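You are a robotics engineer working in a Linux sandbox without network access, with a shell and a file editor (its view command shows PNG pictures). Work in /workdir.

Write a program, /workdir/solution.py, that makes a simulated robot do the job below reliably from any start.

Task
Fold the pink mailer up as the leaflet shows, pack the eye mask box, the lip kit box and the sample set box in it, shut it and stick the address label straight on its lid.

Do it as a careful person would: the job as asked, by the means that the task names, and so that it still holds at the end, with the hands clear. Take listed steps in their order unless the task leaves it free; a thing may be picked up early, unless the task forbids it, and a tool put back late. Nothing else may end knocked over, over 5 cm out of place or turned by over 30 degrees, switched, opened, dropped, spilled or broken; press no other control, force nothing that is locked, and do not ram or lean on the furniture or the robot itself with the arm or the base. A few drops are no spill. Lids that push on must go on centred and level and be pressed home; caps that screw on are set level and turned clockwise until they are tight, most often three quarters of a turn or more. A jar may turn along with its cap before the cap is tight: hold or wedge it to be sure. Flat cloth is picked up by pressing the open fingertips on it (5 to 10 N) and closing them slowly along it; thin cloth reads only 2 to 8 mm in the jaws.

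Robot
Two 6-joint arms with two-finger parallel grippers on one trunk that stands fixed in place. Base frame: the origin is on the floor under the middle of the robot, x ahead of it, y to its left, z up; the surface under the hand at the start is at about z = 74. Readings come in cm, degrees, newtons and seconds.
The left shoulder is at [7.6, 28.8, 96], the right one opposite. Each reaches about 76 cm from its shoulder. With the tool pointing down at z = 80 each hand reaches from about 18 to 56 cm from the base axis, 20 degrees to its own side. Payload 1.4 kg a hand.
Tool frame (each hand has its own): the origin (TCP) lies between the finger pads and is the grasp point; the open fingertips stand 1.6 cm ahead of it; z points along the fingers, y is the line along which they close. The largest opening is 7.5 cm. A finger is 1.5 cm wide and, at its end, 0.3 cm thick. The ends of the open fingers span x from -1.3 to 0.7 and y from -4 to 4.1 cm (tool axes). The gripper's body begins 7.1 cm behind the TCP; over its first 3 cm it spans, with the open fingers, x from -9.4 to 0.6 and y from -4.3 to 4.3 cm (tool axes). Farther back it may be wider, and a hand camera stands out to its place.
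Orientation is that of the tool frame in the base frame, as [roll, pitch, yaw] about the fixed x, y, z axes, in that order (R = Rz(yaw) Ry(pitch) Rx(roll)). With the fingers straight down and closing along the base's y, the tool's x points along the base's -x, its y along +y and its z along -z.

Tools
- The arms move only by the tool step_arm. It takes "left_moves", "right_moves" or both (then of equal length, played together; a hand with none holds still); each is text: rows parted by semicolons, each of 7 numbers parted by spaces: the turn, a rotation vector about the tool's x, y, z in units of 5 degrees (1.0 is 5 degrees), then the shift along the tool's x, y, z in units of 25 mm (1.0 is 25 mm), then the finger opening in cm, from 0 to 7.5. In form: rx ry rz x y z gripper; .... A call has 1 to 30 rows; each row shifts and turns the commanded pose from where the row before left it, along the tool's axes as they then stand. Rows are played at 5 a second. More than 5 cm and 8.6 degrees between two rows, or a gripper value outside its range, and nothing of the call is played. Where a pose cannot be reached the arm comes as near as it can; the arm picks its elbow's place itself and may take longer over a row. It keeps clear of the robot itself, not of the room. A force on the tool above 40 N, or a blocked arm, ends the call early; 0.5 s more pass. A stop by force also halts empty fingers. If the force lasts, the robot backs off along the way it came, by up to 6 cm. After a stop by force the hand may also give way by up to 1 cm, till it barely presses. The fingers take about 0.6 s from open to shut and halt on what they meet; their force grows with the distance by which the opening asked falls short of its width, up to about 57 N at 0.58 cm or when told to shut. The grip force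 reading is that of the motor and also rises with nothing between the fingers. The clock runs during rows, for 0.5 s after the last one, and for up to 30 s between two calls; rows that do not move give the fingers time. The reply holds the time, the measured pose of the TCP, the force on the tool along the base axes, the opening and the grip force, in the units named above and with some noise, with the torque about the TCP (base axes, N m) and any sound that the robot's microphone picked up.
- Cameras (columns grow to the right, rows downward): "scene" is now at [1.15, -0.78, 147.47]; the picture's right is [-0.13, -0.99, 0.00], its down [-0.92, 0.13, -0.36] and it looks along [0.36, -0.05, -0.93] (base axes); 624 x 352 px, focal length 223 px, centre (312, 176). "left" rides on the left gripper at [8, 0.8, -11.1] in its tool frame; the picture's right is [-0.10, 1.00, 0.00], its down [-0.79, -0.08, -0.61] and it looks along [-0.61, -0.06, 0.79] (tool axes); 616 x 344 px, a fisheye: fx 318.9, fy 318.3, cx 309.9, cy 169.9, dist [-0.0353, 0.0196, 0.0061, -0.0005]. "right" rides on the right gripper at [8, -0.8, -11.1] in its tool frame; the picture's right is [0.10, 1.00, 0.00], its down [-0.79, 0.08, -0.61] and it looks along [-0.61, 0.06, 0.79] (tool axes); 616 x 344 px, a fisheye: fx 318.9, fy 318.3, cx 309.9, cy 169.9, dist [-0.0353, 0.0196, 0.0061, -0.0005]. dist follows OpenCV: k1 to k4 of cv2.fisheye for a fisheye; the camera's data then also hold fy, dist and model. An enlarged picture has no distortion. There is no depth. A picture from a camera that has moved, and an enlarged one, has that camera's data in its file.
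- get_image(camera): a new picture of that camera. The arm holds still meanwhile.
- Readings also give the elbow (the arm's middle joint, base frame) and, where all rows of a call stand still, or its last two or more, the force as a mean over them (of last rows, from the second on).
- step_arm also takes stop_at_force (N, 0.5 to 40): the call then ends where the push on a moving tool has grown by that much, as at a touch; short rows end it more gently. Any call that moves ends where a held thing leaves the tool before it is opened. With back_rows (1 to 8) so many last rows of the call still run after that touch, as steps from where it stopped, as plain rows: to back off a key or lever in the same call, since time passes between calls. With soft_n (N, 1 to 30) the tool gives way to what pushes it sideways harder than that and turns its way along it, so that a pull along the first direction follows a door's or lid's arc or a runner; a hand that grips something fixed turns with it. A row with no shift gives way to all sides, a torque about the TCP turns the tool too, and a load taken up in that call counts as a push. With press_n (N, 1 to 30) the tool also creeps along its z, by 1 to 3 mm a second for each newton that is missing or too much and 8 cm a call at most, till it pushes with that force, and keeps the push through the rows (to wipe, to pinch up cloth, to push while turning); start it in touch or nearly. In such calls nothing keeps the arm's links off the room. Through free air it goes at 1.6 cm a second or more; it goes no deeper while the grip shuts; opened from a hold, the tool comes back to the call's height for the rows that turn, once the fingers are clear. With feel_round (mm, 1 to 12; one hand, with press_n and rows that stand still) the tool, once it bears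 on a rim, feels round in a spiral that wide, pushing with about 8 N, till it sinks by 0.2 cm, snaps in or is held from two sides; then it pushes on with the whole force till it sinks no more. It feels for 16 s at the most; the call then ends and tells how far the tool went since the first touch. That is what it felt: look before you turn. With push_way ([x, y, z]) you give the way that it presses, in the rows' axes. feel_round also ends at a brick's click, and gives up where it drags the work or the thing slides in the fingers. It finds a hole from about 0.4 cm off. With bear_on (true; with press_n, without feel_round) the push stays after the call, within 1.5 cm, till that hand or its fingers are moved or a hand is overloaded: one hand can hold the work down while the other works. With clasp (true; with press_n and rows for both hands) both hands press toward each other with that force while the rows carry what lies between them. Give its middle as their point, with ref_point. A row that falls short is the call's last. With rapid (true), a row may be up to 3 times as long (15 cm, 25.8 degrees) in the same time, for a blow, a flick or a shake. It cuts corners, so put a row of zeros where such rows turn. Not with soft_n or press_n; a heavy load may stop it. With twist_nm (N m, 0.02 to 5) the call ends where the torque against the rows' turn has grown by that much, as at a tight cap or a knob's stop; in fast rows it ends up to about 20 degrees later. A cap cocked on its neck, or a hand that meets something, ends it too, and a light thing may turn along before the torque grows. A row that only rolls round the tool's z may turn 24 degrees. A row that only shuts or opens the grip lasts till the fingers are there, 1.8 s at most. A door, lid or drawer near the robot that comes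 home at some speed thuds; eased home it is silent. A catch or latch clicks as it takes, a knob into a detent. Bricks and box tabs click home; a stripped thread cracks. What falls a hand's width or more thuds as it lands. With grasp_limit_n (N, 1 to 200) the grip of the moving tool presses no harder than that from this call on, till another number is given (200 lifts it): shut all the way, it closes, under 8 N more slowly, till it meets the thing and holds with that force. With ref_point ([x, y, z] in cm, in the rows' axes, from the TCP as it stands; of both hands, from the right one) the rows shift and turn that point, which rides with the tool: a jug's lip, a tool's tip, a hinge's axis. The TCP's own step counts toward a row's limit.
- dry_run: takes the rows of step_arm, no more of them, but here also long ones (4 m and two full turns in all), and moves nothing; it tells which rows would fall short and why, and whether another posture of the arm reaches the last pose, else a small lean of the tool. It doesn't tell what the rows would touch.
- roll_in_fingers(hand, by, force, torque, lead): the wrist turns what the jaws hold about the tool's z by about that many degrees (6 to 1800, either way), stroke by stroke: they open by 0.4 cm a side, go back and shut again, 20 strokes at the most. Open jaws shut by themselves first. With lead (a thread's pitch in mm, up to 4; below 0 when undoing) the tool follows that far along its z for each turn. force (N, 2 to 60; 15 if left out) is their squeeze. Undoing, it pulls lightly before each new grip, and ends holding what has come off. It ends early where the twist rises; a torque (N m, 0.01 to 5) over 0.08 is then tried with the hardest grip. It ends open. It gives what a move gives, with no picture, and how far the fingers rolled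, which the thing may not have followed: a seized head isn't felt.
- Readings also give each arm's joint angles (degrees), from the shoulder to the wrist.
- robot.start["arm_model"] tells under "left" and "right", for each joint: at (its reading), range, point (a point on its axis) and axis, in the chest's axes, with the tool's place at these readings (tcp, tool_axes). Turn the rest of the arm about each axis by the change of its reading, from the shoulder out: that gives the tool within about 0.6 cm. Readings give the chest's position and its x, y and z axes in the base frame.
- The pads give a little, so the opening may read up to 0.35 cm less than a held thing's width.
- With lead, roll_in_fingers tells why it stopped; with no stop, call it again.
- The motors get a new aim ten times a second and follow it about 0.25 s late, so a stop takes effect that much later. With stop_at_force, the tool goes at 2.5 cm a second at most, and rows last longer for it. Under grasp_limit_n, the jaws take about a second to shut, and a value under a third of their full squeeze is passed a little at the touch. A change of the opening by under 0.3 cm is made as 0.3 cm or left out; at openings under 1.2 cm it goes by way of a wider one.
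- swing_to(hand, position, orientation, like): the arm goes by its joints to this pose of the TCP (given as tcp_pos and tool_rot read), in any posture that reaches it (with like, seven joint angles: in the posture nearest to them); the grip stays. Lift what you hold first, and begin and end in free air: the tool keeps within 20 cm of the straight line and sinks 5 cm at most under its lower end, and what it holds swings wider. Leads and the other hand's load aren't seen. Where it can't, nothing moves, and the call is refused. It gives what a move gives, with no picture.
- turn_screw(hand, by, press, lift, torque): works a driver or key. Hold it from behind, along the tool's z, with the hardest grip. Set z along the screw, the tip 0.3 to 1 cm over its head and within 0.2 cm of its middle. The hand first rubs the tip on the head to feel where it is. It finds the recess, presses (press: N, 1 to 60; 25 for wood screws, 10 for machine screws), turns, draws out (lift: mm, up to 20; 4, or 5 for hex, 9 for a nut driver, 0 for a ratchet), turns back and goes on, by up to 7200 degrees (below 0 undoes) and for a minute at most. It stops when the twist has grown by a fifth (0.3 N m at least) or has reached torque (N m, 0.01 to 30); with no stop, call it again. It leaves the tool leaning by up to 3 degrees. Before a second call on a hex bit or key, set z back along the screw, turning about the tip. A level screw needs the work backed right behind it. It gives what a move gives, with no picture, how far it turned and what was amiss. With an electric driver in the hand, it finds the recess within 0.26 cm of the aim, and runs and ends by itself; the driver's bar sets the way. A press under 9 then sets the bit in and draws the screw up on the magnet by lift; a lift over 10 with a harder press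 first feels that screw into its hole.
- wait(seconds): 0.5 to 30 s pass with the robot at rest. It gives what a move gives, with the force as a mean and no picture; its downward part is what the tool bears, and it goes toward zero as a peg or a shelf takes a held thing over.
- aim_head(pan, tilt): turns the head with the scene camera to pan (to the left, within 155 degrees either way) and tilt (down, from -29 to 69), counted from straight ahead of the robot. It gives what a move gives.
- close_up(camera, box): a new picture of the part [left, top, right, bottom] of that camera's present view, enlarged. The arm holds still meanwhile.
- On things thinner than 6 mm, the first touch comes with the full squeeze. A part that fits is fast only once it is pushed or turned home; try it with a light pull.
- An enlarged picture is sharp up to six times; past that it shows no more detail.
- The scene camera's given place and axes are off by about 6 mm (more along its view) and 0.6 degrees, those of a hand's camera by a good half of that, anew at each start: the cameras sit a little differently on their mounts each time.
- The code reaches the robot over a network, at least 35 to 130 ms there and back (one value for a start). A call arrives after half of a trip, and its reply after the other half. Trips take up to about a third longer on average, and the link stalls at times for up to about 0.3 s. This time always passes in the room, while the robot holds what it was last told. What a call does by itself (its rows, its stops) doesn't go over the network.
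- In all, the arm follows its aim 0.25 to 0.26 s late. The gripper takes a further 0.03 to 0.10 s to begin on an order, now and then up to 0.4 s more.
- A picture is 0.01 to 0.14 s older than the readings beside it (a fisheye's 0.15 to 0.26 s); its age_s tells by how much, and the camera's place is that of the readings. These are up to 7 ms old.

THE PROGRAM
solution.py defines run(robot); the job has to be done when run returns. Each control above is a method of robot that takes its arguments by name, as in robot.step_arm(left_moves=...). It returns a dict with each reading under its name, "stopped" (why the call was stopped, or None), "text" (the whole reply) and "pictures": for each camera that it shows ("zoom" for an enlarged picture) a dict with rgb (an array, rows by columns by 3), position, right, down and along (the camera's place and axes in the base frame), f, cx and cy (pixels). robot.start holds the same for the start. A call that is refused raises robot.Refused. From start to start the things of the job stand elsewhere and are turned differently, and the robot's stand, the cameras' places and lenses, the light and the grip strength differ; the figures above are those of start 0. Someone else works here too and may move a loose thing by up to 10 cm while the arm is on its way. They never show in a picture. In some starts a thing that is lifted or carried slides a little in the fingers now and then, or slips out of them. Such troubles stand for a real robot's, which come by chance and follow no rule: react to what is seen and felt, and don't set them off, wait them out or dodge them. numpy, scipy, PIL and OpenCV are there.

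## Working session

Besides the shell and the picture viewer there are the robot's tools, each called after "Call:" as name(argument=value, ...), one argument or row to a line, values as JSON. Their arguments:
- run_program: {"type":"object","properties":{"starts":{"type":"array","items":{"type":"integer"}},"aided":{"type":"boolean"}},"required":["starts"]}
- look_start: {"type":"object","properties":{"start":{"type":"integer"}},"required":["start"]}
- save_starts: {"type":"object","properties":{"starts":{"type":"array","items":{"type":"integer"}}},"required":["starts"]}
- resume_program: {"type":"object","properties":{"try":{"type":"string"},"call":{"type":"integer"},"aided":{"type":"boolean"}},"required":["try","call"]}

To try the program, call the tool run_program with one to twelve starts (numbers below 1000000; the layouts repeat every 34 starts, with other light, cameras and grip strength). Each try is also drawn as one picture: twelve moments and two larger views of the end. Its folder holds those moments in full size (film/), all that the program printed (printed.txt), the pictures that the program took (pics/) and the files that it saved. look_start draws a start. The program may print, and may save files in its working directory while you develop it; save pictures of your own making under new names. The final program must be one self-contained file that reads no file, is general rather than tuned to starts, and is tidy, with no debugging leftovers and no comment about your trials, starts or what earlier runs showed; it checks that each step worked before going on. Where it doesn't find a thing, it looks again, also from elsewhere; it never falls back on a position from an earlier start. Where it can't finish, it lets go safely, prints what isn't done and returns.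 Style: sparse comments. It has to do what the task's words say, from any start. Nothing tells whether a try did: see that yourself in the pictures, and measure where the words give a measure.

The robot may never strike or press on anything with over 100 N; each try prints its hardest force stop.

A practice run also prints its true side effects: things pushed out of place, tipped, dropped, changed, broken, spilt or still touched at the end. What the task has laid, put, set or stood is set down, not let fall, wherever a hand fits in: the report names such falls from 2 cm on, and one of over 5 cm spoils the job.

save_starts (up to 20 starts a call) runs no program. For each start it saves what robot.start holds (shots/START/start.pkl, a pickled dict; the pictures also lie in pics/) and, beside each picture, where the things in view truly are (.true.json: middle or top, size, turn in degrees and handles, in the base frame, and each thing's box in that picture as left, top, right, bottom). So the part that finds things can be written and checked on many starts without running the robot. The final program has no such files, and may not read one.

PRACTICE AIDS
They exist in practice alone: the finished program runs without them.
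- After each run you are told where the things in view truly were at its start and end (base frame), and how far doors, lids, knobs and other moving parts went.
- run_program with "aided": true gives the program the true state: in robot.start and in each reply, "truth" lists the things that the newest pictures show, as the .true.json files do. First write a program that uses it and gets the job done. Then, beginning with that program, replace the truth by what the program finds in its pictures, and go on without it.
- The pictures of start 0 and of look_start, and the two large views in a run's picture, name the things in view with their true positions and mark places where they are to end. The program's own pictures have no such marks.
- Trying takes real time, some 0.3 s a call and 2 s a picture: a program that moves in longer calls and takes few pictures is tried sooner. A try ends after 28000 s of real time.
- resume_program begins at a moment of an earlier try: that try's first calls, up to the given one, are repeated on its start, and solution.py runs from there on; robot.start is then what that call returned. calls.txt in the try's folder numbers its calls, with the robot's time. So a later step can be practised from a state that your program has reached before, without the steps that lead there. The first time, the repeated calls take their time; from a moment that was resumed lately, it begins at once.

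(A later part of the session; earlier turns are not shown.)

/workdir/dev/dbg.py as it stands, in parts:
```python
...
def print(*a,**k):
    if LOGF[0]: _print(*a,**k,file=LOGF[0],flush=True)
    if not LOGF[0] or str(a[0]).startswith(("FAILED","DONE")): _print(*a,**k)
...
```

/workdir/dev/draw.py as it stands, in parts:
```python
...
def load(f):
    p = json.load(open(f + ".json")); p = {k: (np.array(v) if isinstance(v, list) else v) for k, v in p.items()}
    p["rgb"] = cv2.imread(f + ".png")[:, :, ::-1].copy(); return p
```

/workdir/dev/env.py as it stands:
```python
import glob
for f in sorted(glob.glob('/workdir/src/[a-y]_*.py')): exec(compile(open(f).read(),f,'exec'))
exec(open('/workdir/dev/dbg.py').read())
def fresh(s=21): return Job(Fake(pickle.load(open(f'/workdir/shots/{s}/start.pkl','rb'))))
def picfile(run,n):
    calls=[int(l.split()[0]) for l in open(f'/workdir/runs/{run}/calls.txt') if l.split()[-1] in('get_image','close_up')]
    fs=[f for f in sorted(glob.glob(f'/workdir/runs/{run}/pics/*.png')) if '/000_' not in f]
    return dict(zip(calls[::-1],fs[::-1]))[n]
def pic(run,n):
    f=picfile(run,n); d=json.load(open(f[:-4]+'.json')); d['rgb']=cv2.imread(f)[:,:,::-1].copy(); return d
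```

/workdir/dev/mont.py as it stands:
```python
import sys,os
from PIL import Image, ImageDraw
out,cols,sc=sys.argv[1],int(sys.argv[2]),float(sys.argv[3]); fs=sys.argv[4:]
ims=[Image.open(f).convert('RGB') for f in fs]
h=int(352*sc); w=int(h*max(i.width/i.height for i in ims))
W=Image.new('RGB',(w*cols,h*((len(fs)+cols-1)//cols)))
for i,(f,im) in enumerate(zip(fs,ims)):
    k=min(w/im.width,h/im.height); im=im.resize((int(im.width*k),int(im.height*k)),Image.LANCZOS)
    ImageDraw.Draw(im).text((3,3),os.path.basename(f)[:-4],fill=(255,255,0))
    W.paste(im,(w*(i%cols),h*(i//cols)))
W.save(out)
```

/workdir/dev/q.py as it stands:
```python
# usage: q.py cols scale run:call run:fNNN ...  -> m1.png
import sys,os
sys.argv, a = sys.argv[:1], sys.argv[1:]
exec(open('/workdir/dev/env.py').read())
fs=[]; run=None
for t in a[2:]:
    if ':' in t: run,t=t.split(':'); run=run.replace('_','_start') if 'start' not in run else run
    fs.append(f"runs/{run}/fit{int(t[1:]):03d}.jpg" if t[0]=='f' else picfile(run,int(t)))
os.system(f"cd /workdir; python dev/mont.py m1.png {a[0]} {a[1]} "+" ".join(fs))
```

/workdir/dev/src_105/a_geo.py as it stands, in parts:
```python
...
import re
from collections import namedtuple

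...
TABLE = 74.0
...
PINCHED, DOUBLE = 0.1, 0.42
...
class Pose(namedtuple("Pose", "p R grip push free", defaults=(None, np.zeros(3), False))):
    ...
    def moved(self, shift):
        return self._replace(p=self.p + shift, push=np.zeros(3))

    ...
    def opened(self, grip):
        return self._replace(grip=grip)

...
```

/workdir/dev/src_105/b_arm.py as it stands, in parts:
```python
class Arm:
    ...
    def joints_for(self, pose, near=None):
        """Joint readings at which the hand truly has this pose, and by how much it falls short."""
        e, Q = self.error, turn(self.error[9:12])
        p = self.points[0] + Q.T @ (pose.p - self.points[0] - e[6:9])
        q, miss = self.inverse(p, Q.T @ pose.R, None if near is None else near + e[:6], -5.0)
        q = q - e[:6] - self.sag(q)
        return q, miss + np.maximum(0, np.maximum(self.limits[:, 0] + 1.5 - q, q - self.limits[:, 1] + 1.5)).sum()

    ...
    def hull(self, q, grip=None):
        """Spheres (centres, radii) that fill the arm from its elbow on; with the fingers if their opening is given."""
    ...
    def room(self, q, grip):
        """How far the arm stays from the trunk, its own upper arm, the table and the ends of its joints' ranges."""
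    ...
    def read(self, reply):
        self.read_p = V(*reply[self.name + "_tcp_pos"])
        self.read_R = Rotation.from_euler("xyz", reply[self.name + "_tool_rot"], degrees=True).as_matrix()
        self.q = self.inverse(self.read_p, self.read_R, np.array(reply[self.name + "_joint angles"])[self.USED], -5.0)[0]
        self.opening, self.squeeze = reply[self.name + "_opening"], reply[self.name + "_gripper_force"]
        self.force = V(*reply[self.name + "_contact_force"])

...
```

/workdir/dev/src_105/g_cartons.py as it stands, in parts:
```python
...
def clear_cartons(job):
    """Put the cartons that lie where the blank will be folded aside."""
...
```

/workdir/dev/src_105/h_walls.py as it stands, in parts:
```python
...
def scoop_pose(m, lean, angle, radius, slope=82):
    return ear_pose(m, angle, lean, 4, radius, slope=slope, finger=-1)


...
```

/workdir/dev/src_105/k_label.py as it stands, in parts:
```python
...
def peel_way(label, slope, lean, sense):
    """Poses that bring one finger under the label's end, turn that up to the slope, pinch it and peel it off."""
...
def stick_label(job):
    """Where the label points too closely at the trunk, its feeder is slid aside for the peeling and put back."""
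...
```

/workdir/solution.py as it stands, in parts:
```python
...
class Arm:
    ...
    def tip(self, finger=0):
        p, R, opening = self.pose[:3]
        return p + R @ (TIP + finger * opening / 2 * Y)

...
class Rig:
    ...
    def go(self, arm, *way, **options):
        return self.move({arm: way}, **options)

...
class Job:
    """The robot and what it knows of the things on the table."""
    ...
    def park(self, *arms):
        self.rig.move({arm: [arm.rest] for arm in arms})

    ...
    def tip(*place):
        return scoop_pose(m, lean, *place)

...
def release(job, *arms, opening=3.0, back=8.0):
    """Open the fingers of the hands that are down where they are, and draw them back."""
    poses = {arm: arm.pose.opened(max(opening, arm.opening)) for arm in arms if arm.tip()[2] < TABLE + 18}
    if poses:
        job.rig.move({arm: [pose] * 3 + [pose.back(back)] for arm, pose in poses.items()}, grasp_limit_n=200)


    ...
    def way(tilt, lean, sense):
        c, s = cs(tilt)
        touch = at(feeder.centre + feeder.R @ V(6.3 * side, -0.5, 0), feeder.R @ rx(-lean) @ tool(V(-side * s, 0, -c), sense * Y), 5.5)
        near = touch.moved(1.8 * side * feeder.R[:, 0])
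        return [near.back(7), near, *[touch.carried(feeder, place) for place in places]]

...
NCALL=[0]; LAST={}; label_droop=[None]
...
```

```bash
cd /workdir && cat > /tmp/t.py <<'E'
exec(open('dev/env.py').read())
job=load('runs/105_start24/clear_cartons.pkl',None)[0]; m=job.m; a=job.right
for p in ((0,7),(56,5.4),(45,6.2),(25,8,65),(3,7,48),(4,4.5,48),(15,3.2,48),(42,2.4,45)):
    pose=scoop_pose(m,0,*p); q,_=a.joints_for(pose); c,r=a.hull(q,4); print(p,q.round(),'low',(c[:,2]-r-74)[9:-6].min().round(1),a.room(q,4).round(1))
job=load('runs/105_start71/stick_label.pkl',None)[0]; a=job.left
for pose in peel_way(job.label,68,-12,1): q,_=a.joints_for(pose); print(q.round(),a.room(q,pose.grip).round(1))
print(a.limits.T)
E
python /tmp/t.py; grep -h "plan [0-9-]" runs/09[05]_*/log.txt runs/105*/log.txt | cut -c1-50 | tr '\n' ';'; grep -c "passed its limit" runs/09[05]_*/log.txt runs/105*/log.txt | grep -v ":0"; python dev/q.py 3 0.65 105_24:48 52 71 f048 f067 105_71:314
```

```text
(0, 7) [ 29.  34. 115.  21.  83.  64.] low 4.5 5.7
(56, 5.4) [ 32.  34. 103.  34.  84.  67.] low 9.0 10.3
(45, 6.2) [ 31.  32. 107.  32.  83.  66.] low 8.9 10.2
(25, 8, 65) [ 23.  21. 132.   5.  73.  61.] low 7.9 8.7
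(3, 7, 48) [ 17.  28. 146. -30.  60.  61.] low 4.3 4.7
(4, 4.5, 48) [ 21.  31. 142. -29.  62.  64.] low 4.2 4.7
(15, 3.2, 48) [ 22.  30. 139. -27.  63.  65.] low 4.8 5.3
(42, 2.4, 45) [ 23.  31. 139. -31.  62.  67.] low 5.4 5.8
[ 31. -28. 149.  44. 111. -58.] 5.7
[ 28. -19. 158.  25. 111. -62.] 2.7
[ 24. -12. 160.  14. 110. -65.] 1.8
[ 23. -11. 159.  14. 109. -67.] 2.4
[ 22. -14. 156.  19. 109. -67.] 3.3
[ 24. -16. 158.  21. 110. -66.] 2.7
[ 25. -17. 159.  21. 110. -64.] 2.3
[ 25. -21. 155.  28. 110. -65.] 3.5
[ 24. -24. 150.  37. 110. -66.] 5.4
[ 23. -26. 141.  47. 109. -67.] 8.3
[[-148.  -88.    2.  -88.    2. -118.]
 [ 173.  118.  175.   88.  178.  118.]]
   plan 4.0 (40, 0, 1) [43.3   6.52] -82;   plan 4.0 (40, -12, 1) [43.06  6.54] -83;   plan 2.1 (68, -24, 1) [43.23  6.4 ] -82;   plan 4.0 (40, 0, 1) [43.32  6.36] -81;   plan 3.6 (50, -12, 1) [42.9   6.88] -82;   plan 2.9 (68, 0, 1) [43.1   6.37] -80;   plan 3.2 (60, -12, 1) [43.19  6.23] -79;   plan 2.2 (40, 24, -1) [42. -2.] -100;   plan 3.2 (40, 12, -1) [47.  0.] -100;   plan 1.1 (68, 24, -1) [47.  0.] -100;   plan 4.0 (40, 0, 1) [43.46  6.19] -81;   plan 4.0 (40, 0, 1) [42.76  6.42] -80;   plan 3.2 (40, 12, -1) [47.  0.] -100;   plan 3.2 (40, 12, -1) [47.  0.] -100;   plan 3.6 (50, -12, 1) [42.27  6.46] -79;   plan 3.2 (40, 12, -1) [47.  0.] -100;   plan 4.0 (40, 0, 1) [43.29  6.51] -81;   plan 3.2 (40, 12, -1) [47.  0.] -100;   plan 3.2 (40, 12, -1) [47.  0.] -100;   plan 3.2 (40, 0, -1) [47.  0.] -115;   plan 2.2 (40, 24, -1) [42. -2.] -100;   plan 2.7 (68, -12, 1) [43.19  6.64] -80;runs/090_start14/log.txt:1
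runs/090_start15/log.txt:1
runs/090_start3/log.txt:4
runs/095_start28/log.txt:3
runs/105_start24/log.txt:2
runs/105_start71/log.txt:1
```

View /workdir/m1.png

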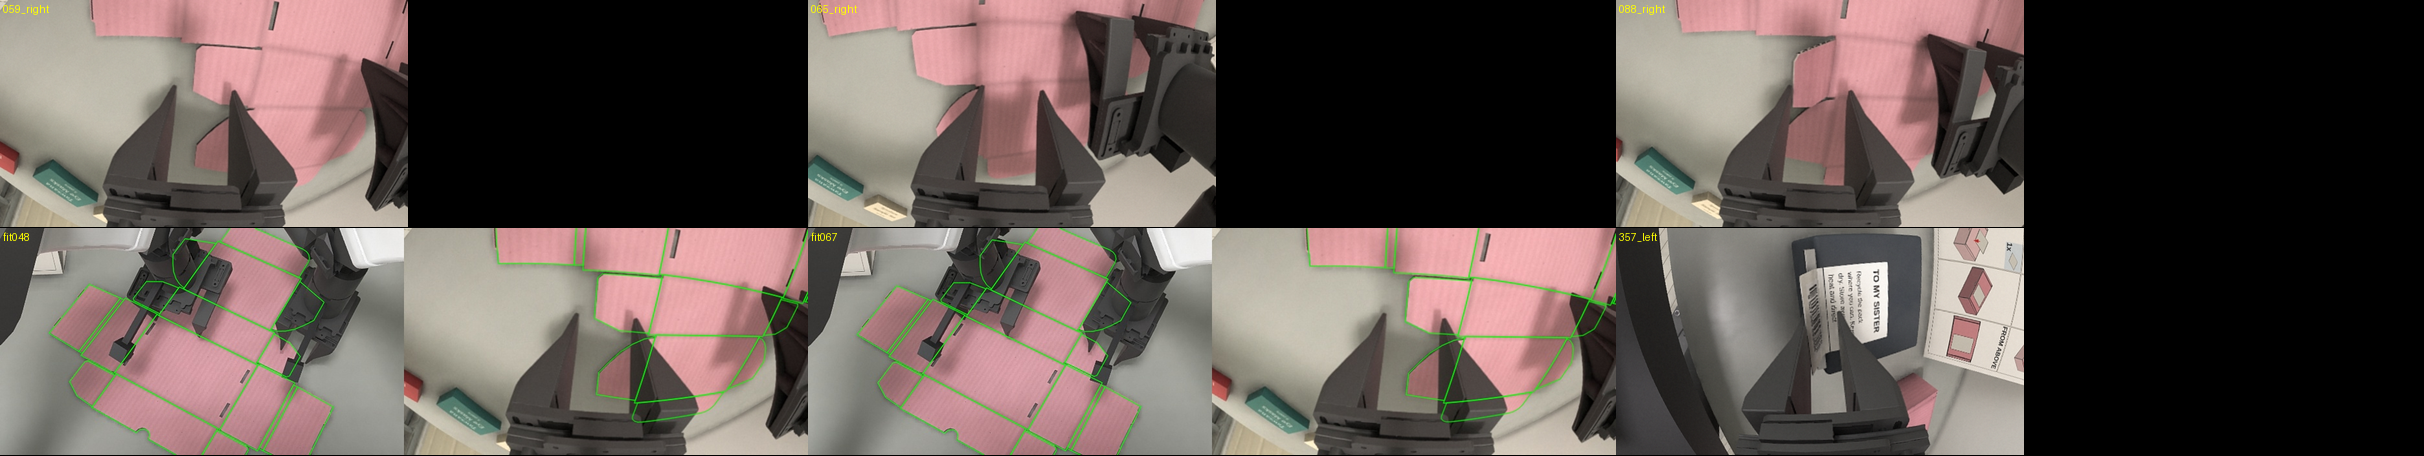

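```bash
cd /workdir && cat > src/z_run.py <<'E'
def let_go(job):
    """Lower a shut hand till it touches, then open both hands and take them out of the way."""
    trouble = (Failed, job.rig.robot.Refused)
    for arm in (job.left, job.right):
        with suppress(*trouble):
            if arm.grip < PINCHED:
                job.rig.go(arm, arm.pose.opened(0).moved((TABLE + 1 - arm.tip()[2]) * Z), speed=0.5, stop_at_force=10)
        with suppress(*trouble):
            release(job, arm, opening=min(arm.opening + 2.5, 7.5))
        with suppress(*trouble):
            job.park(arm)


def run(robot):
    job = Job(robot)
    to_do = {
        "fold the mailer": (survey, choose_places, clear_cartons, fetch_blank, crease_back_wall, raise_front_wall,
                            clamp_walls, left_side, right_side),
        "pack the boxes": (pack,),
        "shut the lid": (fold_wings, tuck_in),
        "stick on the label": (stick_label,),
    }
    try:
        for name in list(to_do):
            for step in to_do[name]:
                step(job)
            del to_do[name]
    except (Failed, robot.Refused) as reason:
        let_go(job)
        print(f"Stopped: {reason}. Not done: {', '.join(to_do)}.")
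    else:
        print("The mailer is folded, packed, shut and labelled.")
E
sed -i 's/^from collections import namedtuple/from collections import namedtuple\nfrom contextlib import suppress/' src/a_geo.py
cat > dev/final.sh <<'E'
#!/bin/bash
cd /workdir; cat src/[a-x]_*.py src/z_run.py | grep -v '#D$' > solution.py; python -m pyflakes solution.py 2>/dev/null; python -c "import solution" && wc solution.py; grep -nE "\b(see|peek|lseen|seen|tell|spy|brief|truth|NCALL|label_droop)\(|#D" solution.py
E
chmod +x dev/final.sh; dev/final.sh; python -m pyflakes --version; cat src/c_view.py; awk 'length>125' solution.py | wc -l
```

```text
  2404  14461 112749 solution.py
class View:
    """A picture with its camera's corrected pose."""

    def __init__(self, pic, rig, arm=None):
        self.pic, self.rig, self.arm = pic, rig, arm
        self.rgb = cv2.GaussianBlur(pic["rgb"].astype(np.float32), (0, 0), 0.8) + 6
        self.light = np.log(self.rgb[..., 1])
        self.red = np.log(self.rgb[..., 0]) - self.light
        self.blue = np.log(self.rgb[..., 2]) - self.light
        self.size = V(*self.rgb.shape[1::-1])
        self.given = V(*pic["position"]), np.array([pic["right"], pic["down"], pic["along"]], float)
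        self.arms = np.vstack([other.outline() for other in rig.arms.values() if other is not arm])
        if arm:
            self.q, self.opening = arm.q, arm.opening
            self.mount = (self.given[0] - arm.read_p) @ arm.read_R, self.given[1] @ arm.read_R
        self.place()

    def pose(self, error):
        if not self.arm:
            eye, axes = self.given
            return eye + error[:3] @ axes, turn(error[3:]).T @ axes
        p, R = self.arm.true_pose(self.q, error)
        return p + R @ (self.mount[0] + error[12:15]), self.mount[1] @ turn(error[15:]).T @ R.T

    def place(self, error=None, slip=np.zeros(6)):
        """Set the camera's pose from the calibration and a small slip of this one picture."""
        if error is None:
            error = self.arm.error if self.arm else self.rig.head_error
        eye, axes = self.pose(error)
        self.eye, self.axes = eye + slip[:3], axes @ turn(slip[3:]).T

    def pose_jacobian(self, error):
        eye, axes = self.pose(error)
        moved = [self.pose(error + 0.1 * e) for e in np.eye(len(error))]
        return np.array([np.r_[p - eye, rotvec(a.T @ axes)] for p, a in moved]).T / 0.1

    def px(self, points):
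        d, pic = (np.asarray(points, float) - self.eye) @ self.axes.T, self.pic
        if pic.get("model") == "fisheye":
            r = np.hypot(d[..., 0], d[..., 1]) + 1e-9
            t = np.arctan2(r, d[..., 2])
            scale = t * np.polyval(np.r_[pic["dist"][::-1], 1], t * t) / r
        else:
            scale = 1 / np.maximum(d[..., 2], 1e-3)
        return d[..., :2] * scale[..., None] * (pic["f"], pic.get("fy", pic["f"])) + (pic["cx"] - 0.5, pic["cy"] - 0.5)

    def rays(self, px):
        pic = self.pic
        d = (np.asarray(px, float) + 0.5 - (pic["cx"], pic["cy"])) / (pic["f"], pic.get("fy", pic["f"]))
        depth = np.ones(d.shape[:-1])
        if pic.get("model") == "fisheye":
            r = t = np.linalg.norm(d, axis=-1) + 1e-9
            for _ in range(6):
                t = r / np.polyval(np.r_[pic["dist"][::-1], 1], t * t)
            depth = r / np.tan(t)
        return np.concatenate([d, depth[..., None]], -1) @ self.axes

    def on_level(self, px, z):
        rays = self.rays(px)
        return self.eye + rays * ((z - self.eye[2]) / np.minimum(rays[..., 2:], -1e-6))

    def sees(self, points, border=3):
        px = self.px(points)
        ahead = (points - self.eye) @ self.axes[2] > 2
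        return ahead & (px > border).all(-1) & (px < self.size - 1 - border).all(-1)

    def hidden(self, points):
        """Which of the points lie behind an arm."""
        sight, out = points - self.eye, np.zeros(points.shape[:-1], bool)
        length = np.linalg.norm(sight, axis=-1)
        for sphere in self.arms:
            centre = sphere[:3] - self.eye
            along = np.clip(sight @ centre / length, 0, length)
            out |= centre @ centre - along * (2 * sight @ centre / length - along) < sphere[3] ** 2
        return out

    def sample(self, image, px):
        px = px.astype(np.float32)
        return cv2.remap(image, px[..., 0], px[..., 1], cv2.INTER_LINEAR, borderMode=cv2.BORDER_REPLICATE)

    def gradient(self, points, normal):
        """How the picture's coordinate along each normal grows as the point moves."""
        return np.stack([((self.px(points + 0.01 * e) - self.px(points - 0.01 * e)) * normal).sum(-1) / 0.02
                         for e in np.eye(3)], -1)
19
python3.13: No module named pyflakes
```

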